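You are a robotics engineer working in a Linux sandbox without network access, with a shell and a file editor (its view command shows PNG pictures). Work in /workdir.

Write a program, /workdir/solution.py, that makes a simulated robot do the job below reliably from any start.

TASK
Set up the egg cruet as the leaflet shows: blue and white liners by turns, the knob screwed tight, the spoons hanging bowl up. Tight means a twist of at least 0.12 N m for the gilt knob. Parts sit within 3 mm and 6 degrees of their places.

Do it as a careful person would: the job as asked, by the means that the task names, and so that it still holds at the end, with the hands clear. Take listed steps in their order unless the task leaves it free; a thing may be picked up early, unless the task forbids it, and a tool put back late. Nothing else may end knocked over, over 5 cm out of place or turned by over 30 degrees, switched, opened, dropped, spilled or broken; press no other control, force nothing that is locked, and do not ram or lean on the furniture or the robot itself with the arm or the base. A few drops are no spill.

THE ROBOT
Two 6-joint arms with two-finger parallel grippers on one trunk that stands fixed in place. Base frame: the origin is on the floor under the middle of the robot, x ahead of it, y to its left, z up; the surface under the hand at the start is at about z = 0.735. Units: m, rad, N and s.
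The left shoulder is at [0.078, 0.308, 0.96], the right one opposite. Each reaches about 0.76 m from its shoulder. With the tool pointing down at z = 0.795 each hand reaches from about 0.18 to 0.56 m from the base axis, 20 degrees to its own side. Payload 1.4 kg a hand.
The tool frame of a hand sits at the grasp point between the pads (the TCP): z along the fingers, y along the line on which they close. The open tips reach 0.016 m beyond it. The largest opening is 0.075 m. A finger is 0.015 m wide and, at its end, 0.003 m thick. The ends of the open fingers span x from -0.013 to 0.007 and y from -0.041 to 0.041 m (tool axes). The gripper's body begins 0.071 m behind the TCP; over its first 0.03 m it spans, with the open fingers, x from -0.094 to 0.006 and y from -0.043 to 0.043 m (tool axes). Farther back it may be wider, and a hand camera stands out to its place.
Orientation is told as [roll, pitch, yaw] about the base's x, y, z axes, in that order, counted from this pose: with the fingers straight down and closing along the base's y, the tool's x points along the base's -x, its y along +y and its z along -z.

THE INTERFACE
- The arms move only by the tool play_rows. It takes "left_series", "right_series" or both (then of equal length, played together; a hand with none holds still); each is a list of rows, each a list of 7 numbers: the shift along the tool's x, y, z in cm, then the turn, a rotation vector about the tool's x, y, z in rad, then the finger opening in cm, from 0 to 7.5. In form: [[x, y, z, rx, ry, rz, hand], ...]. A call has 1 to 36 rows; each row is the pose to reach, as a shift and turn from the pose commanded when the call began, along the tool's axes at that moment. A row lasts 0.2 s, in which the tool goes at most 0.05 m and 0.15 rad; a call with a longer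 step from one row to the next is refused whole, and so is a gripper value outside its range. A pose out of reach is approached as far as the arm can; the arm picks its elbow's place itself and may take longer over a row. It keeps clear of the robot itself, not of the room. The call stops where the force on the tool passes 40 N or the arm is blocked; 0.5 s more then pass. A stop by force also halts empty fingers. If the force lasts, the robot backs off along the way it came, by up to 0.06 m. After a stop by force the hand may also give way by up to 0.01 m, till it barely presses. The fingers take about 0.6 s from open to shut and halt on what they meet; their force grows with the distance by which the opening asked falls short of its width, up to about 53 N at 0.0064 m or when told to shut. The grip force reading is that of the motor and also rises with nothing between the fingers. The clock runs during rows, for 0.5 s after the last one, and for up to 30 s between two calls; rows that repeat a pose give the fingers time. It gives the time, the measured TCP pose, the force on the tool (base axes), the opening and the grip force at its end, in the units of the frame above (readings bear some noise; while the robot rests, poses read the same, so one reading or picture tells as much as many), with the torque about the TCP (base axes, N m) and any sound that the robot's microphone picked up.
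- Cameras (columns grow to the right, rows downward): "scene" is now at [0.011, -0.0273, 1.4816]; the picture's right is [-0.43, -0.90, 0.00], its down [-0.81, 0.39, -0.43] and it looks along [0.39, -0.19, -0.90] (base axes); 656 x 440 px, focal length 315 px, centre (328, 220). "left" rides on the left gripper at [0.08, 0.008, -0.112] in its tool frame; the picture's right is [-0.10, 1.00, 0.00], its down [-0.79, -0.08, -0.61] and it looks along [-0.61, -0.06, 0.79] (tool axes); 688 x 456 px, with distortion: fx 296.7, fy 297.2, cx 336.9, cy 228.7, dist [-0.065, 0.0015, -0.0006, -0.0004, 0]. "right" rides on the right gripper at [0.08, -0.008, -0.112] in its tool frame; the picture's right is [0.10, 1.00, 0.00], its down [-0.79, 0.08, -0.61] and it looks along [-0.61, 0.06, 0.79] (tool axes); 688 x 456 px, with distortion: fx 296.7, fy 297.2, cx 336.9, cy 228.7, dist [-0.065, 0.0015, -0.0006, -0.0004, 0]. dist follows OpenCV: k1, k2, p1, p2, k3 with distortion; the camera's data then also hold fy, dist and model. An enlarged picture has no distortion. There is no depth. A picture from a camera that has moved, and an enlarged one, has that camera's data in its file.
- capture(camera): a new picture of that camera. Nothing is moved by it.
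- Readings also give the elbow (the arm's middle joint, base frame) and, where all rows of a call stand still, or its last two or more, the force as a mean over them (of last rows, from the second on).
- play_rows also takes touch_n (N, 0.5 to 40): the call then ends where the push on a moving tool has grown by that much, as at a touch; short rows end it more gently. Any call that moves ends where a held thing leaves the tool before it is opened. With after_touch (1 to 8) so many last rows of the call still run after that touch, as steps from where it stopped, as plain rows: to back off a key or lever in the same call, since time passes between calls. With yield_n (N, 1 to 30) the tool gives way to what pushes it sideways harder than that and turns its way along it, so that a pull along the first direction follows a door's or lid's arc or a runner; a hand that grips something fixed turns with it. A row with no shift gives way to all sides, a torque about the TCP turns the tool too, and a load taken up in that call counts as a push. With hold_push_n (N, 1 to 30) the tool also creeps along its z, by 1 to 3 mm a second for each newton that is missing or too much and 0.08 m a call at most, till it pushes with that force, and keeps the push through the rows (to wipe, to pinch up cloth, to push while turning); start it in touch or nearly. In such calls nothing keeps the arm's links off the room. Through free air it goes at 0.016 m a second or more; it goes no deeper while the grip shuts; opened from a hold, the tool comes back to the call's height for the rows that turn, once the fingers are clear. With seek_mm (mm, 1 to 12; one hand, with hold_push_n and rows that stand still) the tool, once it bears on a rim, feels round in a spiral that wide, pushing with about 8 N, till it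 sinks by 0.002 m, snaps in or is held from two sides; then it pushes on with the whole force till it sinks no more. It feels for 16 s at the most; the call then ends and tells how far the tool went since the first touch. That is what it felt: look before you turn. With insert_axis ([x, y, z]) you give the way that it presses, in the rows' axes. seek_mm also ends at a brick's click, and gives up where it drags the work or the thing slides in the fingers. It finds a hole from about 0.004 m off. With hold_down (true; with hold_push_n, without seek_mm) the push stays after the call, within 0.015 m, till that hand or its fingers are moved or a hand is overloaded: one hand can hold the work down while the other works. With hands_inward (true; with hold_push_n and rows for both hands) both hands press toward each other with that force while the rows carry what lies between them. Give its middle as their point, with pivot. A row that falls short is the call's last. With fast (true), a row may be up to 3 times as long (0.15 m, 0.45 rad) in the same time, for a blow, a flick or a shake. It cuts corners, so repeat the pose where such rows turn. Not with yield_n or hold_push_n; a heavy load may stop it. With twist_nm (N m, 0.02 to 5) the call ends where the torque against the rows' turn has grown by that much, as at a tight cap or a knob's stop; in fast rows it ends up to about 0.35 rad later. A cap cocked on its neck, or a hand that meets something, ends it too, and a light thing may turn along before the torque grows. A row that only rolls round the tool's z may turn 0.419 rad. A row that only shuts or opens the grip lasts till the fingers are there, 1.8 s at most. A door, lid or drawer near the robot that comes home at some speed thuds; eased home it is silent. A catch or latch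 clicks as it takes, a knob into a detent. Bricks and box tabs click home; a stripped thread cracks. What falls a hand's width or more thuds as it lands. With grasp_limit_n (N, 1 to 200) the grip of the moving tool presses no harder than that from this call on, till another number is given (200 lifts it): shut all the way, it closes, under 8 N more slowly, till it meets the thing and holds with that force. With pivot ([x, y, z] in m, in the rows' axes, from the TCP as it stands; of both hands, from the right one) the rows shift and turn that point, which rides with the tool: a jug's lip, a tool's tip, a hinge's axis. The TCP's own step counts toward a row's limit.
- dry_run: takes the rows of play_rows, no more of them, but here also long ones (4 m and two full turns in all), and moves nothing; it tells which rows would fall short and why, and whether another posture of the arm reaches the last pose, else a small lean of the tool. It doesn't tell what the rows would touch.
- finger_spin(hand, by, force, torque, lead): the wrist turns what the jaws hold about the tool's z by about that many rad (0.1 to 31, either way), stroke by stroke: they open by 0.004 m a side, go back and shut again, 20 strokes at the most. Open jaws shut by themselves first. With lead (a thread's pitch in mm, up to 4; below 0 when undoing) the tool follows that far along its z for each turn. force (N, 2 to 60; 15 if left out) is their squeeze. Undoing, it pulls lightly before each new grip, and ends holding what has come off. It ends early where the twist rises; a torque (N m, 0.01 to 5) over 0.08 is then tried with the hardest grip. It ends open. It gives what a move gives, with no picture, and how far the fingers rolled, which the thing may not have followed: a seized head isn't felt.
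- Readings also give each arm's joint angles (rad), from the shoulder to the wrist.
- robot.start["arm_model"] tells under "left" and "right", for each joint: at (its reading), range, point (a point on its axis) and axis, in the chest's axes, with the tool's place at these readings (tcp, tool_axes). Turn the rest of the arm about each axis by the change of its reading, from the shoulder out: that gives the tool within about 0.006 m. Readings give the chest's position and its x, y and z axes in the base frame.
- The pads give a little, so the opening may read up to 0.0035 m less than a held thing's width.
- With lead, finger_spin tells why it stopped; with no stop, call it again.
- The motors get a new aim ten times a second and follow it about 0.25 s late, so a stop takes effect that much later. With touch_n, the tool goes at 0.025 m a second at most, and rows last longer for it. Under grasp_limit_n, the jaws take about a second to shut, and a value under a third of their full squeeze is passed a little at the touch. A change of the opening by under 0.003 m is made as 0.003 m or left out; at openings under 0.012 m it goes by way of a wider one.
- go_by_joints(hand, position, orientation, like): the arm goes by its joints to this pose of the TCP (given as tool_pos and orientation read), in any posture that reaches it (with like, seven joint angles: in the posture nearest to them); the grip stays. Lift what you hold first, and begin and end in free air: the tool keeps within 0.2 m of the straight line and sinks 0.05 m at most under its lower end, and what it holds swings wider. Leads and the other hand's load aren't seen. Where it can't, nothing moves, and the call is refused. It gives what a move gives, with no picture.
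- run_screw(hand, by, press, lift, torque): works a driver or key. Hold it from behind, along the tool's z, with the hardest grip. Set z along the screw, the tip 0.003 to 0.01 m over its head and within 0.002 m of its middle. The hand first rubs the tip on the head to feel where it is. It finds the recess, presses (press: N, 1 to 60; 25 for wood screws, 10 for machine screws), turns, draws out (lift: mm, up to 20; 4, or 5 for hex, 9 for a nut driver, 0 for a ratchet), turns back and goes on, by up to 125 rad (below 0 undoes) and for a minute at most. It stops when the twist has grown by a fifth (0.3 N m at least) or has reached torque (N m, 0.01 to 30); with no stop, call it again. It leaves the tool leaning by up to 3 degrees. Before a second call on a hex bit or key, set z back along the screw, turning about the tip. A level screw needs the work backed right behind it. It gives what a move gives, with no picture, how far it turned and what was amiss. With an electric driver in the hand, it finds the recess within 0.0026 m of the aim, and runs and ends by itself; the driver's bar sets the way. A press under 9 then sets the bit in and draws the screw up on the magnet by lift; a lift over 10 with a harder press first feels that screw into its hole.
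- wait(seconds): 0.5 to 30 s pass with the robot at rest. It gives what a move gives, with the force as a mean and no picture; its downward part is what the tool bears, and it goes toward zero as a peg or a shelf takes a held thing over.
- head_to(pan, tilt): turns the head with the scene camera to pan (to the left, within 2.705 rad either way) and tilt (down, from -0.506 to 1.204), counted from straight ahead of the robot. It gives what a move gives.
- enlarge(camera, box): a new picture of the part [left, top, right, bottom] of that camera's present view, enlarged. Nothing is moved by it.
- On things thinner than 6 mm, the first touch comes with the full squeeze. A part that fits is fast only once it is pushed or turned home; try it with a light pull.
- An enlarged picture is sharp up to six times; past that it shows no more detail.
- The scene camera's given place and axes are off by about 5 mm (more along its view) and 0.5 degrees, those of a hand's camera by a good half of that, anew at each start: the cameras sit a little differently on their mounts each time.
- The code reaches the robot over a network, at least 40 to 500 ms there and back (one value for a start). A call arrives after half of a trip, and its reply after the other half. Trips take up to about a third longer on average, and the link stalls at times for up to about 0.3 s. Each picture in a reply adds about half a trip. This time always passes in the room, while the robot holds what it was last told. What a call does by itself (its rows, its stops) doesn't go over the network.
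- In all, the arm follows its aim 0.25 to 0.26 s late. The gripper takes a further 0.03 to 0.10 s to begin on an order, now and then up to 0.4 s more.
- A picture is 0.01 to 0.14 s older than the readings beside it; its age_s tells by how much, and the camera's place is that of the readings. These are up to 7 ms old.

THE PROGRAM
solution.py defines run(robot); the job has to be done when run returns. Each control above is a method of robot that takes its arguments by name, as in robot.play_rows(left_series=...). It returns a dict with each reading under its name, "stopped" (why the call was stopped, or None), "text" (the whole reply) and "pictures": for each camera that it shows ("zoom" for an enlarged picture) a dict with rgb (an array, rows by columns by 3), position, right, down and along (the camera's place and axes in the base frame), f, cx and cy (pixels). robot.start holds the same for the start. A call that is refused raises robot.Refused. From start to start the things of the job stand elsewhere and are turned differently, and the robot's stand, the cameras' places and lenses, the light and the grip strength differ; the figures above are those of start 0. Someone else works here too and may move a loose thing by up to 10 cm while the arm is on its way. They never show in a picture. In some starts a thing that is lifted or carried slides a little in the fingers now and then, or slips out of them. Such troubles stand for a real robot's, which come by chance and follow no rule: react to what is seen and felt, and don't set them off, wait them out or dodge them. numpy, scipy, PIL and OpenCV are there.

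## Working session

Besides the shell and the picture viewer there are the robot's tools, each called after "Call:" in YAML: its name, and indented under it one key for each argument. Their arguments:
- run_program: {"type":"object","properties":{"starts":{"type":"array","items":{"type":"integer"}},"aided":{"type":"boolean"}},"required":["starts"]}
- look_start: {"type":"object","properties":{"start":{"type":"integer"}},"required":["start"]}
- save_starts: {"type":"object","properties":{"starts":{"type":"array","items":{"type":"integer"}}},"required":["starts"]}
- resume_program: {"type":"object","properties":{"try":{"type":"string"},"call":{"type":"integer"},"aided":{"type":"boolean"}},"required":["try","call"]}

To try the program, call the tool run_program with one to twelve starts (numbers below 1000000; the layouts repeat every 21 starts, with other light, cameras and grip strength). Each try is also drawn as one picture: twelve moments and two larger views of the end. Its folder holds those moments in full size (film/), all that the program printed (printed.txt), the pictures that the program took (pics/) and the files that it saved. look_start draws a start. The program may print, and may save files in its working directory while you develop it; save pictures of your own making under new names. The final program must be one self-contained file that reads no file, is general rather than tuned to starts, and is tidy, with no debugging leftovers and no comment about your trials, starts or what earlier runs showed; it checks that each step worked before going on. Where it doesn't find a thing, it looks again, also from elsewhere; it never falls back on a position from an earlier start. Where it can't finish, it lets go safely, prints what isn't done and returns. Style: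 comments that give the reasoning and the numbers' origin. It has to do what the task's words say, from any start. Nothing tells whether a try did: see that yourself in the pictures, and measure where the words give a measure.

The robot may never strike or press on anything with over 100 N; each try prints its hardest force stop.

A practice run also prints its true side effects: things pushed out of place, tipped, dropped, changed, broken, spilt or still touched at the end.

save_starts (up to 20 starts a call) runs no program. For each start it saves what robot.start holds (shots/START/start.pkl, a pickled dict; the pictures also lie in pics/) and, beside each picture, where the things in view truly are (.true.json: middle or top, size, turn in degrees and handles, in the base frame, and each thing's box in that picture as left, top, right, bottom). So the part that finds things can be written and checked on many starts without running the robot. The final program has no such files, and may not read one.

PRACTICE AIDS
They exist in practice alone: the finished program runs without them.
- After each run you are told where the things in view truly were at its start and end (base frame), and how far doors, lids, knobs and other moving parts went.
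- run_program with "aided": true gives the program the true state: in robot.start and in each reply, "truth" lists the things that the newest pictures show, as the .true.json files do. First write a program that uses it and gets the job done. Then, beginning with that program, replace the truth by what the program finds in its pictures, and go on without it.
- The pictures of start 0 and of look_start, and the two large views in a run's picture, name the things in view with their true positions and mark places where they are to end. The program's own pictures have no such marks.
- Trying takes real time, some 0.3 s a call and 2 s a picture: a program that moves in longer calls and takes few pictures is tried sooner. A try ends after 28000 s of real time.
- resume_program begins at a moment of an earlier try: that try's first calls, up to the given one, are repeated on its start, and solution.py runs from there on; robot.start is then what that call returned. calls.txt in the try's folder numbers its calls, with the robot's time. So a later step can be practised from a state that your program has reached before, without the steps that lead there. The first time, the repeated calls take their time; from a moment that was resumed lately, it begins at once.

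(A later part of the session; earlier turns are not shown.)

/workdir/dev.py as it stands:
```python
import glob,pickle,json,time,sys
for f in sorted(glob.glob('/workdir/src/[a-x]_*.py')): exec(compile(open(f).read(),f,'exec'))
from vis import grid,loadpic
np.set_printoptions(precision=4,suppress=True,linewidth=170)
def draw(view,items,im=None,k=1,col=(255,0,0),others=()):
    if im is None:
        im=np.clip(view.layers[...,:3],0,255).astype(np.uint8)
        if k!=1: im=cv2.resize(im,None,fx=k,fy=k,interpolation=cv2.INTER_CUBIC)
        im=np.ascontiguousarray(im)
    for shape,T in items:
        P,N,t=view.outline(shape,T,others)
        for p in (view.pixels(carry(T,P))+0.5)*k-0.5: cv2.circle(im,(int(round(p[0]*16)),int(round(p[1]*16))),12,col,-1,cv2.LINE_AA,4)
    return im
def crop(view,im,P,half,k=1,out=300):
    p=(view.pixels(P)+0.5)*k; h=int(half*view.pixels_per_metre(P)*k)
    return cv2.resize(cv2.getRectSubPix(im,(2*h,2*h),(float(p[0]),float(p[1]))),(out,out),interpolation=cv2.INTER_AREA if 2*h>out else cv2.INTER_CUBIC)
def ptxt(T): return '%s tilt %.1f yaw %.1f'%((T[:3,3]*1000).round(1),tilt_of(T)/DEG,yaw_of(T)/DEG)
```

```bash
cd /workdir; cat src/d_survey.py; cat emu.py
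```

```text
# ---------------------------------------------------------------- what stands where

class Thing:
    """host: the stand or the rack, if the thing is on it and moves with it; seat: its seat there."""

    def __init__(self, shape, T, host=None, seat=None):
        self.shape, self.pose, self.host, self.seat = shape, T, host, seat
        self.score = 0.0  # how well it matched in the first survey that it was checked in
        self.inspected = False  # has a hand looked at it from several sides?

    @property
    def middle(self):
        return carry(self.pose, self.shape.middle)


def solids(things, *without):
    return [piece for thing in things if thing not in without
            for piece in thing.shape.at(thing.pose)]


def resting(shape, tilt, heading):
    """The shape on the level z = 0 with its middle over the origin, its top tipped to heading."""
    R = turn(heading * UP) @ turn([0, tilt, 0])
    cloud = shape.cloud @ R.T
    return pose(-np.r_[cloud[:, :2].mean(0), cloud[:, 2].min()], R)


@cache
def ways_to_rest(shape, fallen):
    """Poses to search for: upright or leaning (one side of the foot on the 8 mm step of the mat),
    or else fallen over."""
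    headings = np.arange(16) * np.pi / 8
    if shape is RING:
        return [resting(shape, np.pi * fallen, yaw) for yaw in np.arange(6) * 10 * DEG]
    if shape is SPOON:
        return [resting(shape, np.pi / 2, a) for a in np.arange(48) * np.pi / 24 if fallen]
    lying = [resting(shape, np.pi / 2, a) for a in headings]
    if shape is KNOB:  # it hardly stands by itself; it lies on its side or on its dome
        lying += [resting(shape, 160 * DEG, a) for a in headings[::2]]
        return [] if fallen else [resting(shape, 0, 0)] + lying
    if fallen:
        return lying + [resting(shape, np.pi, 0)]
    return [resting(shape, 0, 0)] + [resting(shape, 16 * DEG, a) for a in headings[::4]]


def has_colour(view, shape, T):
    """Edges alone cannot tell the two kinds of liner apart, nor a thing from a stray pattern."""
    r, g, b, gilt = view.colours(view.pixels(carry(T, shape.cloud[::7]))[None])[0].T
    blue = np.median((b - (r + g) / 2) / (r + g + b + 45))
    if shape in (KNOB, SPOON):  # of a spoon only the bowl is gilt
        return np.percentile(gilt, 60 if shape is KNOB else 80) > 0.07
    return blue > 0.13 if shape is BLUE_LINER else blue < 0.1


def likely_places(view, shape, fallen, count, middle, half, others):
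    """Up to `count` places within `half` of `middle` where the shape may be, best first. The area is
    cut into fields, since a thing shows other edges when it is seen from another side."""
    stride, half = 4 * MM, np.divide(half, [2, 4])
    shifts = lattice(stride, *(half + stride), 0)
    places, scores = [], []
    for field, T in product(half * list(product((-1, 1), (-3, -1, 1, 3))), ways_to_rest(shape, fallen)):
        T = shifted(T, middle + np.r_[field, 0])
        row = view.scan(shape, T, shifts, stride)
        for k in peaks_of(shifts, row, 6, 0.02):
            if has_colour(view, shape, shifted(T, shifts[k])):
                places.append(carry(T, shape.middle) + shifts[k])
                scores.append(row[k])
    if not places:
        return []
    places, scores = np.array(places), np.array(scores)
    scores[view.covered(places, others)] *= 0.5  # what a known thing covers is likely that thing
    return [np.r_[places[k][:2], middle[2]] for k in peaks_of(places, scores, count, 0.02)]


def locate_resting(view, shape, fallen, place, others, tries=4):
    """How a part rests near a place; the score is 0 if its colour is wrong or if it would be mostly
    hidden."""
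    ways = [shifted(T, place) for T in ways_to_rest(shape, fallen)]
    lean = 0.05 if shape is KNOB else 0.15  # an outline without rims tells too little of it
    spread = doubt([0.01, 0.01, 0.004], [lean, lean, 0.15])  # 4 mm: on the mat or beside it
    match = locate_part(view, shape, ways, (0.008, 0.008, 0), spread, others, tries)
    in_sight = view.covered(carry(match.pose, shape.cloud[::20]), others).mean() < 0.5
    return match._replace(score=match.score * in_sight * has_colour(view, shape, match.pose))


def locate_on_post(view, T, others):
    """The knob's head, which is on the post's axis, but the lower the farther it is screwed in."""
    return locate(view, KNOB_HEAD, [T], (0, 0, 0.008), doubt([0.5 * MM, 0.5 * MM, 6 * MM], 0.015), others)


def locate_seated_ring(view, T, spoons, others):
    """The disc tells where the ring is. Its turn shows only in the small holes, of which few may be in
    sight, and in the spoons that hang in the rest; so these are searched for by themselves."""
    hiding, shifts = others + solids(spoons), lattice(0.4 * MM, 0.5 * MM, 0.5 * MM, 0)
    handles = Shape("spoons", [(HANDLE, inv(T) @ spoon.pose) for spoon in spoons])
    bowls = [piece for piece in solids(spoons) if piece[0] is BOWL]
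    T = locate(view, RING_DISC, [T], [2 * MM] * 3, doubt(1 * MM, [0.01, 0.01, 0.001]), hiding).pose

    def score(option):
        holes = view.scan(RING_HOLES, option, shifts, 0.4 * MM, hiding + [(DISC, T)]).max()
        if not spoons:
            return holes
        return holes + view.scan(handles, option, shifts, 1.5 * MM, others + bowls + [(DISC, T)]).max()

    T = max(T @ spun(np.arange(-12, 12.1, 0.5) * DEG), key=score)
    return fit([(view, hiding)], RING, T, 0.8 * MM, T, doubt(1 * MM, [0.005, 0.005, 0.03]))


def locate_seated(view, shape, T, others):
    """Where a part is that should sit at T. One picture tells little of its distance, so the seat is
    believed unless another pose matches clearly better. A spoon can't be caught askew: it hangs in its
    hole, perhaps turned a little, or it has fallen."""
    if shape is SPOON:
        give = doubt(0.5 * MM, [0.03, 0.03, 0.2], lever=-mouth(shape))
        match = locate(view, shape, T @ spun(np.arange(-30, 31, 10) * DEG), (1.5 * MM, 1.5 * MM, 0), give, others)
        return match._replace(score=match.score * has_colour(view, shape, match.pose))
    if shape is KNOB:
        shape, margin, firm = KNOB_HEAD, 0.25, locate_on_post(view, T, others)
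    else:
        give = doubt([0.5 * MM, 0.5 * MM, 0.7 * MM], [0.02, 0.02, 0.1])
        margin, firm = 0.12, fit([(view, others)], shape, T, 2 * MM, T, give)
    leans = [nudged(T, np.r_[0, 0, 0, polar(12 * DEG, k * 60 * DEG)]) for k in range(6)]
    askew = locate(view, shape, leans + [T], (0.008, 0.008, 0.012), doubt(3 * MM, 0.1), others)
    return askew if askew.score > firm.score + margin else firm


def mouth(shape):
    """The point of a part that bears on its seat: a spoon's collar, or else the foot."""
    return 72 * MM * UP * (shape is SPOON)


def sits_on(shape, seat, T):
    """Is a part at T on a seat that would have it at `seat`? One that has caught on something is 6 mm
    or more too high, or leans by 8 degrees or more; the limits lie between that and the pictures'
    own error. The knob sinks by 6 mm more as it is screwed in."""
    off = carry(inv(seat) @ T, mouth(shape)) - mouth(shape)
    lowest = -10 * MM if shape is KNOB else -3.5 * MM
    return flat(off) < 3.5 * MM and lowest < off[2] < 3.5 * MM and tilt_of(inv(seat) @ T) < 7 * DEG


TABLE_HALF = np.array([0.3, 0.5])  # the kit's spread round the stand, and 10 cm for what is moved
SURE = 0.5  # the least score of a true match where the place is unknown
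LIKELY = 0.35  # and where the thing is expected


def least_score(shape):
    """The knob's outline is soft, but its colour is proof too."""
    return LIKELY if shape is KNOB else SURE


class Scene:
    """What the head's camera sees while both arms are out of its way. The world's frame is the
    base frame, set right by the few mm and tenths of a degree that make the stand level."""

    def __init__(self, robot):
        self.robot, self.correction = robot, np.eye(4)
        self.things = [Thing(DECK, np.eye(4))]
        self.stand = self.rack = self.lens = None
        self.play = 0.0  # how far the ring is turned on its post, where it has a few degrees of play
        self.in_hand, self.last_seat = [], None  # the shapes being held; the seat last aimed at
        self.middle = np.array([0.42, 0, 0.735 - TABLE + MAT])  # of the mat, once the stand is found

    def face(self, pan):
        self.robot.head_to(pan=pan, tilt=1.05)  # from the deck's edge to beyond the arms' reach
        self.lens = self.robot.capture(camera="scene")["pictures"]["scene"]
        return self.view(self.lens)

    def view(self, picture):
        return View(picture, camera_of(picture) @ self.correction)

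    def enlarged(self, points):
        seen = carry(inv(camera_of(self.lens) @ self.correction), points)
        return enlargement(self.robot, "scene", self.lens, seen[:, :2] / seen[:, 2:])

    def close_view(self, points):
        return self.view(self.enlarged(points))

    def table_view(self):
        corners = self.middle + np.array(box((-0.25, 0.35), (-0.2, 0.2), (0,)))
        return self.view(mosaic([self.enlarged(corners + [0, y, 0]) for y in (-0.31, 0, 0.31)]))

    def find_fixtures(self):
        """The stand, the leaflet and the rack with its spoons."""
        for pan in (0.0, 0.35, -0.35):
            view = self.face(pan)
            guesses = pose(self.middle - MAT * UP) @ spun(np.arange(-30, 30, 6) * DEG)
            loose = doubt(0.02, [0.02, 0.02, 0.1])
            rough = locate(view, STAND, guesses, (0.2, 0.36, 0), loose, tries=5).pose
            stand = locate(self.close_view(around(rough, 0.12)), STAND,
                           rough @ spun(np.arange(-30, 30, 4) * DEG), (0.012, 0.012, 0), loose)
            if stand.score > 0.7:
                break
        else:
            raise Trouble("the stand is nowhere to be seen")
        level = pose(stand.pose[:3, 3], turn(wrap(yaw_of(stand.pose), 60 * DEG) * UP))
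        askew = pose(stand.pose[:3, 3], turn(yaw_of(stand.pose) * UP)) @ inv(stand.pose)
        self.correction = inv(view.camera) @ askew @ view.camera
        self.stand, self.middle = Thing(STAND, level), level[:3, 3] + MAT * UP
        leaflet = locate(self.view(self.lens), LEAFLET,
                         pose(level[:3, 3] + [0.35, 0, TABLE]) @ spun(np.arange(-24, 25, 3) * DEG),
                         (0.12, 0.3, 0), doubt([0.02, 0.02, 0.003], [0.01, 0.05, 0.1]))
        self.things += [self.stand] + [Thing(LEAFLET, leaflet.pose)] * (leaflet.score > SURE)
        rack = locate(self.table_view(), FULL_RACK,
                      pose(self.middle + [0.08, 0, 0]) @ spun(np.arange(-15, 16, 2.5) * DEG),
                      (0.16, 0.36, 0), doubt([0.02, 0.02, 0.001], [0.003, 0.003, 0.1]), tries=5)
        if rack.score < SURE:
            raise Trouble("the rack with the spoons is nowhere to be seen")
        self.rack = Thing(RACK, rack.pose)
        self.things += [self.rack] + [Thing(SPOON, rack.pose @ slot, self.rack) for slot in SLOT_PLACES]

    # ------------------------------------------------------------ the state of the job

    def loose(self, *shapes):
        return [thing for thing in self.things if thing.shape in shapes and not thing.seat]

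    def seated(self, shape):
        return [thing for thing in self.things if thing.shape is shape and thing.seat]

    def open_seats(self, seats):
        return [seat for seat in seats if not any(thing.seat is seat for thing in self.things)]

    def missing(self):
        return KIT - Counter(thing.shape for thing in self.things) - Counter(self.in_hand)

    def pose_on(self, seat):
        return self.stand.pose @ spun(self.play * (seat.shape in (RING, SPOON)))[0] @ seat.place

    def turn_ring(self, T):
        """Notes the turn of a ring that is seen at T; the spoons go with it."""
        play = wrap(yaw_of(inv(self.stand.pose) @ T), 60 * DEG)
        motion, self.play = self.stand.pose @ spun(play - self.play)[0] @ inv(self.stand.pose), play
        for thing in self.seated(RING) + self.seated(SPOON):
            thing.pose = motion @ thing.pose

    def whole(self, host):
        """The host and what is on it as one shape, and the solids of all else."""
        own = [thing for thing in self.things if host in (thing, thing.host)]
        pieces = [(solid, inv(host.pose) @ T) for solid, T in solids(own)]
        return Shape(host.shape.name, pieces), solids(self.things, *own)

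    def enter(self, seat, T):
        """Notes a part that is seen at T, on or by its seat. Tells whether it sits."""
        thing = Thing(seat.shape, T)
        if sits_on(seat.shape, self.pose_on(seat), T):
            if seat.shape is RING:
                self.turn_ring(T)
            thing = Thing(seat.shape, aligned(self.pose_on(seat), T), self.stand, seat)
            if seat.shape is KNOB:
                thing.pose[2, 3] = T[2, 3]
        self.things.append(thing)
        return thing.seat is seat

    # ------------------------------------------------------------ looking over the table

    def survey(self):
        """Checks that each thing is still where it was, and searches for the parts that aren't."""
        table, cruet = self.table_view(), self.close_view(around(self.stand.pose, 0.12))
        self.track(self.rack, table, table)
        if self.track(self.stand, cruet, table):
            cruet = self.close_view(around(self.stand.pose, 0.12))

        def score(thing):
            return fit([(table, solids(self.things, thing))], thing.shape, thing.pose, 1.0 * MM,
                       thing.pose, doubt(1.5 * MM, 0.03)).score

        for thing in self.loose(*KIT):
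            if thing.score and score(thing) < 0.7 * thing.score:
                self.things.remove(thing)
        self.search_seat(cruet)
        self.search(table, self.close_view, self.middle + [0.05, 0, -3 * MM], TABLE_HALF)
        self.search(cruet, self.close_view, self.stand.pose[:3, 3], (0.1, 0.1))
        for thing in self.loose(*KIT):
            thing.score = thing.score or score(thing)

    def track(self, host, view, table):
        """Follows the stand or the rack if it has been pushed. Tells whether it went far."""
        shape, others = self.whole(host)
        level = doubt([0.01, 0.01, 0.3 * MM], [0.002, 0.002, 0.1])
        match = locate(view, shape, host.pose @ spun(np.arange(-9, 10, 3) * DEG), (0.006, 0.006, 0),
                       level, others)
        if match.score < SURE:
            match = max(match, locate(table, shape, host.pose @ spun(np.arange(-27, 28, 3) * DEG),
                                      (0.12, 0.12, 0), level, tries=5), key=lambda m: m.score)
        if match.score < LIKELY:
            return False
        way = flat(match.pose[:3, 3] - host.pose[:3, 3])
        if way > 1.5 * MM or abs(yaw_of(inv(host.pose) @ match.pose)) > 1.5 * DEG:
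            motion = match.pose @ inv(host.pose)
            for thing in self.things:
                if host in (thing, thing.host):
                    thing.pose = motion @ thing.pose
        return way > 0.02

    def search(self, view, closer, middle, half, others=()):
        """Searches round `middle` for the missing parts, upright or else fallen. `closer` takes a
        closer look at each likely place. The best matches that don't overlap are kept."""
        close_views = []
        for fallen in (False, True):
            found, hiding = [], solids(self.things) + list(others)
            for shape, count in self.missing().items():
                for place in likely_places(view, shape, fallen, count + 3, middle, half, hiding):
                    rough = locate_resting(view, shape, fallen, place, hiding, tries=2)
                    if rough.score < SURE - 0.2 or not self.is_free(Thing(shape, rough.pose)):
                        continue
                    near = [v for at, v in close_views if flat(at - place) < 0.02]
                    if not near:
                        near = [closer(around(pose(place), 0.07))]
                        close_views.append((place, near[0]))
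                    match = locate_resting(near[0], shape, fallen, place, hiding)
                    if match.score > least_score(shape):
                        found.append((match.score, Thing(shape, match.pose)))
            for _, thing in sorted(found, key=lambda pair: -pair[0]):
                if thing.shape in self.missing() and self.is_free(thing):
                    self.things.append(thing)

    def search_seat(self, view):
        """A part that was lost at its seat may be on it after all, or be caught askew there."""
        seat = self.last_seat
        if seat and seat.shape in self.missing() and self.open_seats([seat]):
            match = locate_seated(view, seat.shape, self.pose_on(seat), solids(self.things))
            if match.score > least_score(seat.shape) and has_colour(view, seat.shape, match.pose):
                self.enter(seat, match.pose)

    def is_free(self, thing):
        """Two things can't be in one place: is the middle of this one clear of the others? A part
        may lie on the stand's plate, though."""
        clouds = [carry(other.pose, other.shape.cloud[::9]) for other in self.things]
        points = np.vstack([cloud[cloud[:, 2] > other.pose[2, 3] + 3 * MM] if other is self.stand else cloud
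                            for other, cloud in zip(self.things, clouds)])
        return np.linalg.norm(points - thing.middle, axis=1).min() > 0.016

    def free_spots(self, count):
        """Places on the mat (0.28 x 0.72 m round the stand) that are far from all things."""
        spots = self.middle + lattice(0.02, 0.101, 0.321, 0)
        taken = np.vstack([carry(thing.pose, thing.shape.cloud[::9]) for thing in self.things])
        room = cKDTree(taken[:, :2]).query(spots[:, :2])[0]
        return spots[peaks_of(spots, np.minimum(room, 0.08) - 0.02 * flat(spots - self.middle),
                              count, 0.09)]


def around(T, radius):
    """Points that frame a picture of what stands at T."""
    return T[:3, 3] + polar(radius, np.arange(12) * 30 * DEG, 0.02)
"""Head camera emulated from a run's pictures (all from one head pose); checks the first survey against the truth."""
from dev import *
import re
def runpics(run,a=0,b=999):
    out=[]
    for f in sorted(glob.glob('/workdir/runs/%s/pics/*.json'%run)):
        n,kind=f.split('/')[-1][:-5].split('_',1)
        if a<=int(n)<=b and kind in('zoom','scene'):
            d=json.load(open(f)); d['rgb']=cv2.imread(f[:-4]+'png')[...,::-1].copy(); d['n']=int(n); d['kind']=kind; out.append(d)
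    return out
class Emu:
    def __init__(s,run,last=60):
        P=runpics(run,1,last); s.lens=[p for p in P if p['kind']=='scene'][-1]
        s.tiles=sorted([p for p in P if p['kind']=='zoom' and np.allclose(p['position'],s.lens['position'],atol=2e-3) and np.allclose(p['along'],s.lens['along'],atol=5e-3)],key=lambda p:p['f']); s.count=0
    def head_to(s,**k): pass
    def capture(s,**k): return dict(pictures=dict(scene=s.lens))
    def enlarge(s,camera,box):
        s.count+=1; l,t,r,b=box; L=s.lens; k=656/(r-l); out=dict(L,f=L['f']*k,cx=(L['cx']-l)*k,cy=(L['cy']-t)*k); im=None
        for p in [L]+s.tiles:
            q=out['f']/p['f']; src=p['rgb'] if q>0.8 else cv2.GaussianBlur(p['rgb'],(0,0),0.4/q)
            M=np.array([[q,0,out['cx']-0.5-q*(p['cx']-0.5)],[0,q,out['cy']-0.5-q*(p['cy']-0.5)]])
            w=cv2.warpAffine(src,M,(656,440),flags=cv2.INTER_CUBIC,borderMode=cv2.BORDER_REPLICATE); m=cv2.warpAffine(np.ones(src.shape[:2],np.float32),M,(656,440))>0.99
            im=w if im is None else np.where(m[...,None],w,im)
        return dict(pictures=dict(zoom=dict(out,rgb=im)))
NAMES={'silver egg cup':CUP,'blue china liner':BLUE_LINER,'white china liner':WHITE_LINER,'spoon ring':RING}
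def truth(S):
    S=int(S)%21; tr=[]
    try: tr=list(pickle.load(open(f'/workdir/runs/008_start{S}/log.pkl','rb'))[0]['truth'])
    except Exception: pass
    for f in glob.glob(f'/workdir/shots/{S}/pics/*.true.json'):
        tr+=[t for t in json.load(open(f))['things'] if not any(np.allclose(t['centre'],u['centre'],atol=0.005) for u in tr)]
    return [(NAMES[t['name']],np.array(t['centre'])) for t in tr if t['name'] in NAMES]
def fixtures(run):
    import os
    e=Emu(run,int(open('/workdir/runs/%s/last'%run).read()) if os.path.exists('/workdir/runs/%s/last'%run) else 34); sc=Scene(e); f='/tmp/fx_%s.pkl'%run
    if os.path.exists(f):
        sc.correction,st,rk,lf=pickle.load(open(f,'rb')); sc.lens=e.lens; sc.stand,sc.rack=Thing(STAND,st),Thing(RACK,rk); sc.middle=st[:3,3]+MAT*UP
        sc.things+=[sc.stand,sc.rack]+[Thing(LEAFLET,T) for T in lf]+[Thing(SPOON,rk@p,sc.rack) for p in SLOT_PLACES]
    else:
        sc.find_fixtures(); pickle.dump((sc.correction,sc.stand.pose,sc.rack.pose,[t.pose for t in sc.things if t.shape is LEAFLET]),open(f,'wb'))
    return sc
def check(run):
    t0=time.time()
    try: sc=fixtures(run)
    except Trouble as t: return '%s %s'%(run,t)
    sc.survey(); tr=truth(run.split('start')[1]); txt=''
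    for sh,c in tr:
        if not any(t.shape is sh and flat(t.middle-c)<0.015 for t in sc.things): txt+=' MISS %s %s;'%(sh.name,c)
    for t in sc.loose(*NAMES.values()):
        if not any(t.shape is sh and flat(t.middle-c)<0.015 for sh,c in tr): txt+=' FALSE %s %s;'%(t.shape.name,ptxt(t.pose))
    return '%s %.0fs %d pics knob %s%s'%(run,time.time()-t0,sc.robot.count,[(t.middle*1000).round() for t in sc.loose(KNOB)],txt)
if __name__=='__main__':
    from multiprocessing import Pool
    cv2.setNumThreads(1)
    runs=[d.split('/')[-1] for a in sys.argv[1:] for d in sorted(glob.glob('/workdir/runs/%s*'%a))]
    for l in Pool(2).imap(check,runs): print(l,flush=True)
```

```bash
cd /workdir; cat src/e_arm.py src/f_plan.py
```

```text
# ---------------------------------------------------------------- keeping clear

class Terrain:
    """The heights of all things over a grid. Each counts as solid down to the table, so that
    whatever is clear of it at one height is clear all the way up."""

    CELL, LAYERS = 2 * MM, 14
    CORNER, SIZE = np.array([-0.2, -0.9]), (650, 900)

    def __init__(self, things, floor):
        self.floor = floor
        heights = np.zeros(self.SIZE, np.float32)
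        for thing in things:
            points = carry(thing.pose, thing.shape.cloud)
            np.maximum.at(heights.ravel(), self.cells(points), np.float32(points[:, 2]))
        layers = []
        for k in range(self.LAYERS):  # crosses and squares by turns widen it evenly all round
            form = cv2.MORPH_CROSS if k % 2 else cv2.MORPH_RECT
            heights = cv2.dilate(heights, cv2.getStructuringElement(form, (3, 3))) + self.CELL
            layers.append(heights.ravel())
        self.layers = np.stack(layers, 1)

    def cells(self, points):
        index = ((points[..., :2] - self.CORNER) / self.CELL).astype(int)
        return np.ravel_multi_index((index[..., 0], index[..., 1]), self.SIZE, mode="clip")

    def depth(self, points):
        """How far the points have to rise to be clear of all things."""
        return max(0.0, float(np.max(self.layers[self.cells(points), 0] - points[:, 2])))

    def room(self, poses, cloud):
        """For each pose of the cloud, its least distance from the things (up to 28 mm) and from the
        floor. What lies at or beyond the TCP is meant to come near the floor."""
        points = cloud @ poses[:, :3, :3].transpose(0, 2, 1) + poses[:, None, :3, 3]
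        free = (points[..., 2:] > self.layers[self.cells(points)]).all(1).sum(1) * self.CELL
        above = points[..., 2] - self.floor + np.where(cloud[:, 2] > -0.012, 0.012, 0)
        return np.minimum(free, above.min(1))


@cache
def hand_cloud(millimetres):
    """Points on the hand, closer together on the fingers, which pass nearest to things."""
    coarse, fine = (hand_shape(millimetres).surface(spacing) for spacing in (0.016, 0.006))
    return np.vstack([coarse, fine[fine[:, 2] > -0.035]])


def crowding(room):
    """The cost of passing this near to a thing: the hand's place is sure to a few mm only."""
    return np.exp(-room / (5 * MM))


# ---------------------------------------------------------------- one arm with its hand and camera

class Arm:
    """Moves one hand in the world's frame. The joints' readings are off by constant angles, and the
    camera sits a little askew; both are worked out from sightings of known points."""

    # Expected errors: six joints, the arm's footing (shift and tilt), the camera (shift and turn).
    ERRORS = np.r_[[0.04] * 6, [8 * MM] * 3, [0.005] * 3, [3 * MM] * 3, [0.005] * 3]
    TRAIL = np.array([2.8, 5.5, 2.0, 2.4, 3.3, 3.0]) * 1e-3  # rad: how far friction leaves each joint behind

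    def __init__(self, robot, side):
        self.robot, self.side, start = robot, side, robot.start
        self.model = self.chain = Chain(start, side)
        self.lens, self.way = start["pictures"][side], 1 if side == "left" else -1
        self.load, self.load_width = None, 0.0  # the thing in the fingers, posed in the tool frame
        self.read(start)
        self.aim, self.lead, self.opening = self.q, 0.0, min(self.width, 0.075)
        self.told_mount = self.mount = inv(self.model.forward(self.q)[0]) @ camera_of(self.lens)
        self.came_at = 0.0  # the time at the end of its last travel
        self.errors, self.sightings, self.seen_tcp = np.zeros(len(self.ERRORS)), [], None

    def read(self, reply):
        axes = Rotation.from_euler("xyz", reply[self.side + "_orientation"]).as_matrix()
        self.q = self.model.inverse(pose(reply[self.side + "_tool_pos"], axes @ FINGERS_DOWN))[0][0]
        self.width, self.reply = reply[self.side + "_grip_width"], reply

    @property
    def tool(self):
        return self.chain.forward(self.q)[0]

    @property
    def aimed(self):
        return self.chain.forward(self.aim)[0]

    @property
    def solids(self):
        """What of the hand can hide things from its camera: the fingers."""
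        return hand_shape(round(self.width / MM)).at(self.tool)[len(PALM):]

    # ------------------------------------------------------------ seeing and calibrating

    def look(self, points, margin=0.01):
        """An enlargement of the hand camera's picture round the points."""
        seen = carry(inv(self.tool @ self.mount), points)
        slopes, spare = seen[:, :2] / seen[:, 2:], margin / seen[:, 2:]
        slopes = np.clip(np.vstack([slopes - spare, slopes + spare]), -1.2, 1.2)
        slopes *= 1 + self.lens["dist"][0] * np.sum(slopes ** 2, 1, keepdims=True)
        picture = enlargement(self.robot, self.side, self.lens, slopes)
        self.q = self.model.inverse(camera_of(picture) @ inv(self.told_mount))[0][0]
        return View(picture, self.tool @ self.mount)

    def with_errors(self, errors):
        centre = pose(self.model.points[0])
        footing = centre @ nudged(np.eye(4), errors[6:12]) @ inv(centre)
        return Chain(self.robot.start, self.side, errors[:6], footing), nudged(self.told_mount, errors[12:])

    def calibrate(self, seen=(), true=(), spread=1.0 * MM):
        """Learns that the points which the camera now places at `seen` really lie at `true`."""
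        for a, b in zip(seen, true):
            self.sightings.append((self.q, carry(inv(self.tool @ self.mount), a), b, spread))
        q, seen, true, spread = map(np.array, zip(*self.sightings))

        def misses(scaled):
            chain, mount = self.with_errors(scaled * self.ERRORS)
            cameras = chain.forward(q) @ mount
            miss = (cameras[:, :3, :3] @ seen[..., None])[..., 0] + cameras[:, :3, 3] - true
            tcp = [] if self.seen_tcp is None else carry(mount, self.seen_tcp) / (0.1 * MM)
            return np.r_[(miss / spread[:, None]).ravel(), tcp, scaled]

        self.errors = self.ERRORS * least_squares(misses, self.errors / self.ERRORS, loss="soft_l1",
                                                  f_scale=2, max_nfev=30).x
        self.chain, self.mount = self.with_errors(self.errors)

    # ------------------------------------------------------------ moving

    def rows(self, postures):
        """The postures as the robot takes them: counted from the pose last commanded."""
        poses = inv(self.model.forward(self.aim + self.lead)[0]) @ self.model.forward(postures)
        return np.c_[100 * poses[:, :3, 3], rotvec(poses[:, :3, :3]), np.full(len(poses), 100 * self.opening)].tolist()

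    def play(self, postures, step, **options):
        """Plays a path of postures in rows of at most `step` (m), gently at both ends. Each joint is
        led by as much as it trails through friction. Gives the reason of a stop."""
        postures = np.vstack([self.aim, postures])
        path = self.model.forward(postures)
        moves = np.array([difference(b, a) for a, b in zip(path, path[1:])])
        lengths = np.r_[0, np.cumsum(np.maximum(np.linalg.norm(moves[:, :3], axis=1) / step,
                                                np.linalg.norm(moves[:, 3:], axis=1) / 0.11) + 1e-9)]
        count = int(np.ceil(lengths[-1]))
        marks = np.r_[0.35, np.arange(1, count), count - 0.35, count] * lengths[-1] / count
        rows = np.transpose([np.interp(marks, lengths, joint) for joint in postures.T])
        for part in np.array_split(rows, -(-len(rows) // 36)):
            aim, lead, led = self.aim, self.lead, []
            for q in part:
                kept = np.exp(-np.abs(q - aim) / 0.003)
                aim, lead = q, kept * lead + (1 - kept) * self.TRAIL * np.sign(q - aim)
                led.append(aim + lead)
            self.read(self.robot.play_rows(**{self.side + "_series": self.rows(led)}, **options))
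            short = "out of reach" in self.reply["text"]  # as after a stop, the robot then aims at where it is
            self.aim, self.lead = (self.q, 0.0) if self.reply["stopped"] or short else (aim, lead)
            if self.load and self.width < 0.4 * self.load_width:
                name, self.load = self.load.shape.name, None
                raise Trouble(f"the {name} has slipped out of the fingers")
            if short:
                raise Trouble(f"the {self.side} arm has not got as far as it should")
            if self.reply["stopped"]:
                break
        return self.reply["stopped"]

    def line(self, start, goal):
        """Postures along the straight way from one pose to another, as far as they are in reach."""
        change = difference(goal, start)
        count = int(max(np.linalg.norm(change[:3]) / 0.01, np.linalg.norm(change[3:]) / 0.08)) + 1
        return self.chain.inverse([nudged(start, change * (k + 1) / count) for k in range(count)])[0]

    def glide(self, goal, step=0.012, **options):
        return self.play(self.line(self.aimed, goal), step, **options)

    def sink(self, goal, step=0.008, **options):
        """A short move that makes up for the miss that the hand has now, as from a load's weight."""
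        return self.glide(nudged(goal, difference(self.aimed, self.tool)), step, **options)

    def jaws(self, opening, **options):
        self.opening = float(np.clip(opening, 0, 0.075))
        row = [0.0] * 6 + [self.opening * 100]
        self.read(self.robot.play_rows(**{self.side + "_series": [row]}, **options))

    def lower(self, goal):
        """Sinks to the goal or till something bears; gives the height that is left. The arm is soft
        (1 N per mm or less), so missing by a cm presses gently. Its friction may feel like a touch,
        so one stop does not count."""
        if self.sink(goal, 0.004, touch_n=18):
            self.sink(goal, 0.004, touch_n=18)
        return self.tool[2, 3] - goal[2, 3]

    def rise(self, height, step=0.008):
        """Goes straight up, and makes up for it if a load drags the hand down."""
        goal = shifted(self.tool, height * UP)
        self.glide(goal, step)
        if self.tool[2, 3] < goal[2, 3] - 5 * MM:
            self.sink(goal, step)

    def swing(self, axis, grip, angles, **options):
        """Turns the hand, which has the pose `grip` in the frame `axis`, about that frame's z."""
        offset = difference(self.aimed, self.tool)
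        path = [nudged(T, offset) for T in axis @ spun(angles) @ grip]
        return self.play(self.chain.inverse(path)[0], 0.01, **options)

    def route(self, goal, terrain):
        """Postures that go up, across by the joints, and down to the goal, as high as the things in
        between call for."""
        cloud = hand_cloud(round(max(self.width, self.opening) / MM))
        if self.load:
            cloud = np.vstack([cloud, carry(self.load.pose, self.load.shape.cloud[::15])])

        def column(T, rise):  # near the end of reach it bends, and may then come near to things
            postures = self.line(T, shifted(T, rise * UP))
            poses = self.chain.forward(postures)
            bent = flat(poses[:, :3, 3] - T[:3, 3]) > 3 * MM
            return rise, postures, terrain.room(poses, cloud)[bent].min(initial=1)

        ups, downs = ([column(T, rise) for rise in (0.0, 0.025, 0.055, 0.09, 0.13, 0.18)]
                      for T in (self.aimed, goal))
        lowest, path = np.inf, None
        for (rise, up, up_room), (fall, down, down_room) in product(ups, downs[1:]):
            cost = 3 * (rise + fall)
            if cost < lowest:
                across = np.linspace(up[-1], down[-1], 30)
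                rooms = terrain.room(self.chain.forward(across), cloud)
                least = min(rooms.min(), up_room, down_room)
                cost += 5 * crowding(rooms).mean() + 5 * crowding(least)
                if cost < lowest and least > 0:
                    lowest, path = cost, np.vstack([up, across, down[::-1], self.chain.inverse(goal)[0]])
        if path is None:
            raise Trouble(f"the {self.side} hand has no clear way")
        return path

    def travel(self, goal, terrain):
        stop = self.play(self.route(goal, terrain), 0.03)
        self.came_at = self.reply["time_s"]
        if stop:
            raise Trouble(f"the {self.side} hand was stopped on its way ({stop})")


def enlargement(robot, camera, lens, slopes):
    """The camera's picture enlarged round the given directions, but not past its sharpness."""
    size = np.array(lens["rgb"].shape[1::-1])
    pixels = np.clip(slopes * lens["f"] + [lens["cx"], lens["cy"]], 0, size)
    half = size / 2 * np.clip(np.max(np.ptp(pixels, axis=0) / size), 1 / 6, 1)
    middle = np.clip((pixels.min(0) + pixels.max(0)) / 2, half, size - half)
    corners = [int(round(v)) for v in (*(middle - half), *(middle + half))]
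    return robot.enlarge(camera=camera, box=corners)["pictures"]["zoom"]


# ---------------------------------------------------------------- choosing hand and grip

PAD = np.array([-1, 0, 10]) * MM  # the middle of the pads' last 12 mm, in the tool frame
TIP_CORNERS = np.array([[-5, 0, 16], [7, 0, 16]]) * MM
WRIST = np.array([-44, 0, -220]) * MM
KNOB_WIDTH = 27 * MM  # across its head
JAW_PLAY = 14 * MM  # the jaws come down this much wider than the thing
HOVER = 35 * MM  # from this high over a grip the camera sees the whole thing, and no finger is near it

# A grip closes across the thing's axis. It is pitched against that axis and turned about it.
PITCHES = np.arange(-180, 180, 5) * DEG
TURNS = spun(np.arange(24) * 15 * DEG)

# What each of the TURNS costs, with one row for each way in which the thing can sit in the jaws.
ROUND = np.zeros((1, 24))
SIXFOLD = np.where(np.arange(24) % 4 == np.arange(4)[:, None], 0, np.inf)
# A spoon's bowl is held by its edges (rows 0 and 2) or, more firmly, by its faces. Those turn into
# line with the pads from 30 degrees off. The leaflet shows all hollows facing outward.
OFF_LINE = np.abs(wrap(np.arange(24) - 6 * np.arange(4)[:, None], 24))
SPOON_TAKING = np.where(OFF_LINE <= [[0], [2], [0], [2]],
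                        0.03 * OFF_LINE ** 2 + [[0.3], [0], [0.3], [0]], np.inf)
SPOON_SETTING = np.where(OFF_LINE == 0, 0, 0.7 + 0.03 * OFF_LINE)

# widths: between the pads, for each row; height: of PAD on the axis; lowest: the tips stay above it;
# squeeze: in N
Handling = namedtuple("Handling", "widths height lowest squeeze taking setting")
LINER_HANDLING = Handling([41.2 * MM], 30 * MM, 23 * MM, 20, ROUND, ROUND)
HANDLING = {
    CUP: Handling([45.2 * MM], 36 * MM, 0.0, 25, ROUND, ROUND),
    BLUE_LINER: LINER_HANDLING,
    WHITE_LINER: LINER_HANDLING,
    RING: Handling([28 * MM] * 4, 13 * MM, 8 * MM, 40, SIXFOLD, SIXFOLD),
    KNOB: Handling([41.2 * MM], 27 * MM, 0.0, 30, ROUND, ROUND),
    SPOON: Handling([22 * MM, 4.5 * MM] * 2, 95 * MM, 0.0, 25, SPOON_TAKING, SPOON_SETTING),
}

# The pitches (degrees) between which the camera sees a part's foot meet its seat: below them the
# fingers hide it, above them the view is too flat, or the tip of a spoon is out of the picture.
SEEN_FROM = {SPOON: (-17, 52), KNOB: (-7, 72)}

# Where a part is or is to go: its pose, how far it rises to come clear, and the seat if it is one.
Place = namedtuple("Place", "pose entry seat")
# grip: the tool's pose in the thing's frame; end_cost: the part of the cost that falls on the place
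Plan = namedtuple("Plan", "cost end_cost arm thing grip place")


def grip_at(shape, pitch):
    """The tool's pose on an upright thing, closing along its y and pitched about that line."""
    handling, R = HANDLING[shape], leaning(0, pitch)
    below = -((TIP_CORNERS - PAD) @ R[2]).min()
    return pose(max(handling.height, handling.lowest + below) * UP - R @ PAD, R)


@cache
def all_grips(shape):
    """By pitch and turn. After the pitches come two grips on the ends, for a thing that lies
    crosswise so far out that the fingers have to point at it."""
    grips = [grip_at(shape, pitch) for pitch in PITCHES]
    for way in (1, -1) if shape is not SPOON else ():
        R = leaning(0, np.pi / 2) @ turn(way * np.pi / 2 * UP)
        grips.append(pose(shape.cloud[:, 2].max() / 2 * UP - R @ PAD, R))
    return TURNS[None] @ np.array(grips)[:, None]


def pose_costs(arm, width, tools, entry, terrain, margin=3 * MM):
    """How good each tool pose is to come down to from above `entry`: inf if it can't be done. Far
    from things and from the end of reach is good, and so are level jaws and a straight wrist."""
    costs = np.full(tools.shape[:-2], np.inf)
    fine = (np.abs(tools[..., 2, 1]) < 0.3) & (tools[..., 2, 2] < -0.35)
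    if fine.any():
        raised = tools[fine]
        raised[:, 2, 3] += max(entry + 0.015, HOVER)
        (q, low), (_, high) = arm.chain.inverse(tools[fine]), arm.chain.inverse(raised)
        reserve = np.minimum(low, high)
        costs[fine] = (np.exp(-np.maximum(reserve, 0) / (8 * MM)) + 3 * raised[:, 2, 1] ** 2
                       + 0.6 * (1 + raised[:, 2, 2]) + 0.02 * q[:, 5] ** 2
                       + 0.05 * (q[:, 4] - np.pi / 2) ** 2 + np.where(reserve > margin, 0, np.inf))
    fine = np.isfinite(costs)
    if fine.any():
        room = terrain.room(tools[fine], hand_cloud(round((width + JAW_PLAY) / MM)))
        costs[fine] += np.where(room > max(margin, 0), 3 * crowding(room), np.inf)
    return costs


def grip_costs(arms, shape, place, terrain):
    """The cost of each grip on a thing at this place, by arm, pitch, row and turn."""
    tools, widths = place.pose @ all_grips(shape), HANDLING[shape].widths
    costs = {width: [pose_costs(arm, width, tools, place.entry, terrain) for arm in arms]
             for width in set(widths)}
    costs = np.stack([costs[width] for width in widths], 2)
    if place.seat:
        grips = all_grips(shape)[:, 0]
        pitches = np.arctan2(grips[:, 0, 2], -grips[:, 2, 2])
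        low, high = np.multiply(SEEN_FROM.get(shape, (-42, 67)), DEG)
        extreme = np.abs(2 * pitches - low - high) / (high - low)
        costs += np.where(extreme < 1, 0.7 * extreme ** 4, np.inf)[:, None, None]
    return costs


def move_costs(shape, starts, ends):
    """For each pair of places, given by their grip costs, the cost of the best grip for both."""
    starts, ends = ((np.array(costs) + extra).min(-1).reshape(len(costs), -1) for costs, extra
                    in ((starts, HANDLING[shape].taking), (ends, HANDLING[shape].setting)))
    return (starts[:, None] + ends).min(2)


def best_plan(arms, thing, start, end, place):
    handling = HANDLING[thing.shape]
    end = (end + handling.setting).min(-1)
    costs = start + handling.taking + end[..., None]
    arm, pitch, row, turn_ = np.unravel_index(np.argmin(costs), costs.shape)
    return Plan(costs.min(), end[arm, pitch, row], arms[arm], thing,
                all_grips(thing.shape)[pitch, turn_], place)


class Planner:
    """Finds the next move. Each move takes one part and sets it down, in one grip."""

    DETOUR = 2.0  # what a second move costs: as much as passing 2 mm from a thing

    def __init__(self, scene, arms):
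        self.scene, self.arms, self.random = scene, arms, np.random.default_rng(0)

    def terrain(self, *without):
        return Terrain([thing for thing in self.scene.things if thing not in without],
                       self.scene.middle[2])

    def terrain_for(self, arm):
        """All things, and the other hand."""
        hands = [Thing(hand_shape(60), other.tool) for other in self.arms if other is not arm]
        return Terrain(self.scene.things + hands, self.scene.middle[2])

    def terrain_at(self, T):
        """All but a part at T and what it is in or on, which the fingers are meant to come close to."""
        return self.terrain(*[thing for thing in self.scene.things
                              if flat(thing.pose[:3, 3] - T[:3, 3]) < 0.012])

    def place_of(self, thing):
        return Place(thing.pose, self.terrain(thing).depth(carry(thing.pose, thing.shape.cloud)), None)

    def places(self, seats):
        return [Place(self.scene.pose_on(seat), seat.entry, seat) for seat in seats]

    def spare_places(self, shape, tilt=np.pi / 2):
        """Ways to put the part down on the mat. The knob is too top-heavy to be stood up there."""
        upright = [] if shape in (KNOB, SPOON) else [resting(shape, 0, 0)]
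        lying = [] if shape is RING else [resting(shape, tilt, k * np.pi / 4) for k in range(8)]
        return [Place(shifted(T, spot), 0.0, None)
                for spot in self.scene.free_spots(5) for T in upright + lying]

    def costs_at(self, shape, place):
        return grip_costs(self.arms, shape, place, self.terrain_at(place.pose))

    def next_move(self, seats, whim):
        """Pairs the loose parts with the seats and picks a pair. `whim` is how much
        chance may weigh in, so that a move that has failed is not tried the same way for ever."""
        shapes, plans, stuck = dict.fromkeys(seat.shape for seat in seats), [], []
        loose = self.scene.loose(*shapes)  # one that has fallen onto the stand is in the way: it goes first
        loose = [thing for thing in loose if flat(thing.middle - self.scene.middle) < 0.11] or loose
        for shape in shapes:
            things = [thing for thing in loose if thing.shape is shape]
            if not things:
                continue
            goals = self.places([seat for seat in seats if seat.shape is shape])
            starts = [self.costs_at(shape, self.place_of(thing)) for thing in things]
            for start in starts:
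                start += whim * sum(self.random.random(size) for size in np.diag(start.shape).clip(1))
            ends = [self.costs_at(shape, goal) for goal in goals]
            costs = move_costs(shape, starts, ends)
            ways = [[flat(thing.middle - goal.pose[:3, 3]) ** 2 for goal in goals] for thing in things]
            for i, j in zip(*linear_sum_assignment(np.minimum(costs, 20) + ways)):
                plans.append(best_plan(self.arms, things[i], starts[i], ends[j], goals[j]))
                stuck.append((things[i], starts[i], ends))
        if not plans:
            raise NotFound(f"no {seats[0].shape.name} is to be seen")
        easy = [plan for plan in plans if plan.cost < 2 * self.DETOUR + 2 * whim]
        if easy:  # as the work goes on, parts get easier to take and seats harder to get at
            return min(easy, key=lambda plan: plan.cost - 2 * plan.end_cost)
        best = min(plans + [self.detour(*case) for case in stuck], key=lambda plan: plan.cost)
        if not np.isfinite(best.cost):
            raise Trouble(f"no hand can bring the {best.thing.shape.name} to its place")
        return best

    def detour(self, thing, start, ends):
        """The first move of the best way by up to three stops on the mat, where the part can be
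        taken anew: from another side or by the other hand."""
        shape, places, terrain = thing.shape, self.spare_places(thing.shape), self.terrain(thing)
        stops = [grip_costs(self.arms, shape, place, terrain) for place in places]
        between, rest = move_costs(shape, stops, stops), move_costs(shape, stops, ends).min(1)
        for _ in range(2):
            rest = np.minimum(rest, (between + rest).min(1) + self.DETOUR)
        costs = move_costs(shape, [start], stops)[0] + rest + self.DETOUR
        k = np.argmin(costs)
        return best_plan(self.arms, thing, start, stops[k], places[k])._replace(cost=costs[k])

    def stroke(self, knob):
        """The arm, the grip to begin with and the angle for turning the knob as far as may be in one
        go. A pitch of 10 degrees or so keeps the arm nearly still, and the camera off the cups."""
        costs = self.costs_at(KNOB, Place(knob.pose, 0.0, knob.seat))[:, :len(PITCHES), 0]
        costs += ((PITCHES - 12 * DEG) / (20 * DEG))[:, None] ** 2
        for count in range(11, 2, -1):
            sums = sum(np.roll(costs, k, -1) for k in range(count))  # over so many turns, clockwise
            if np.isfinite(sums).any():
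                arm, pitch, first = np.unravel_index(np.argmin(sums), sums.shape)
                return self.arms[arm], all_grips(KNOB)[pitch, first], (count - 1) * 15 * DEG
        raise Trouble("no hand can turn the knob")
```

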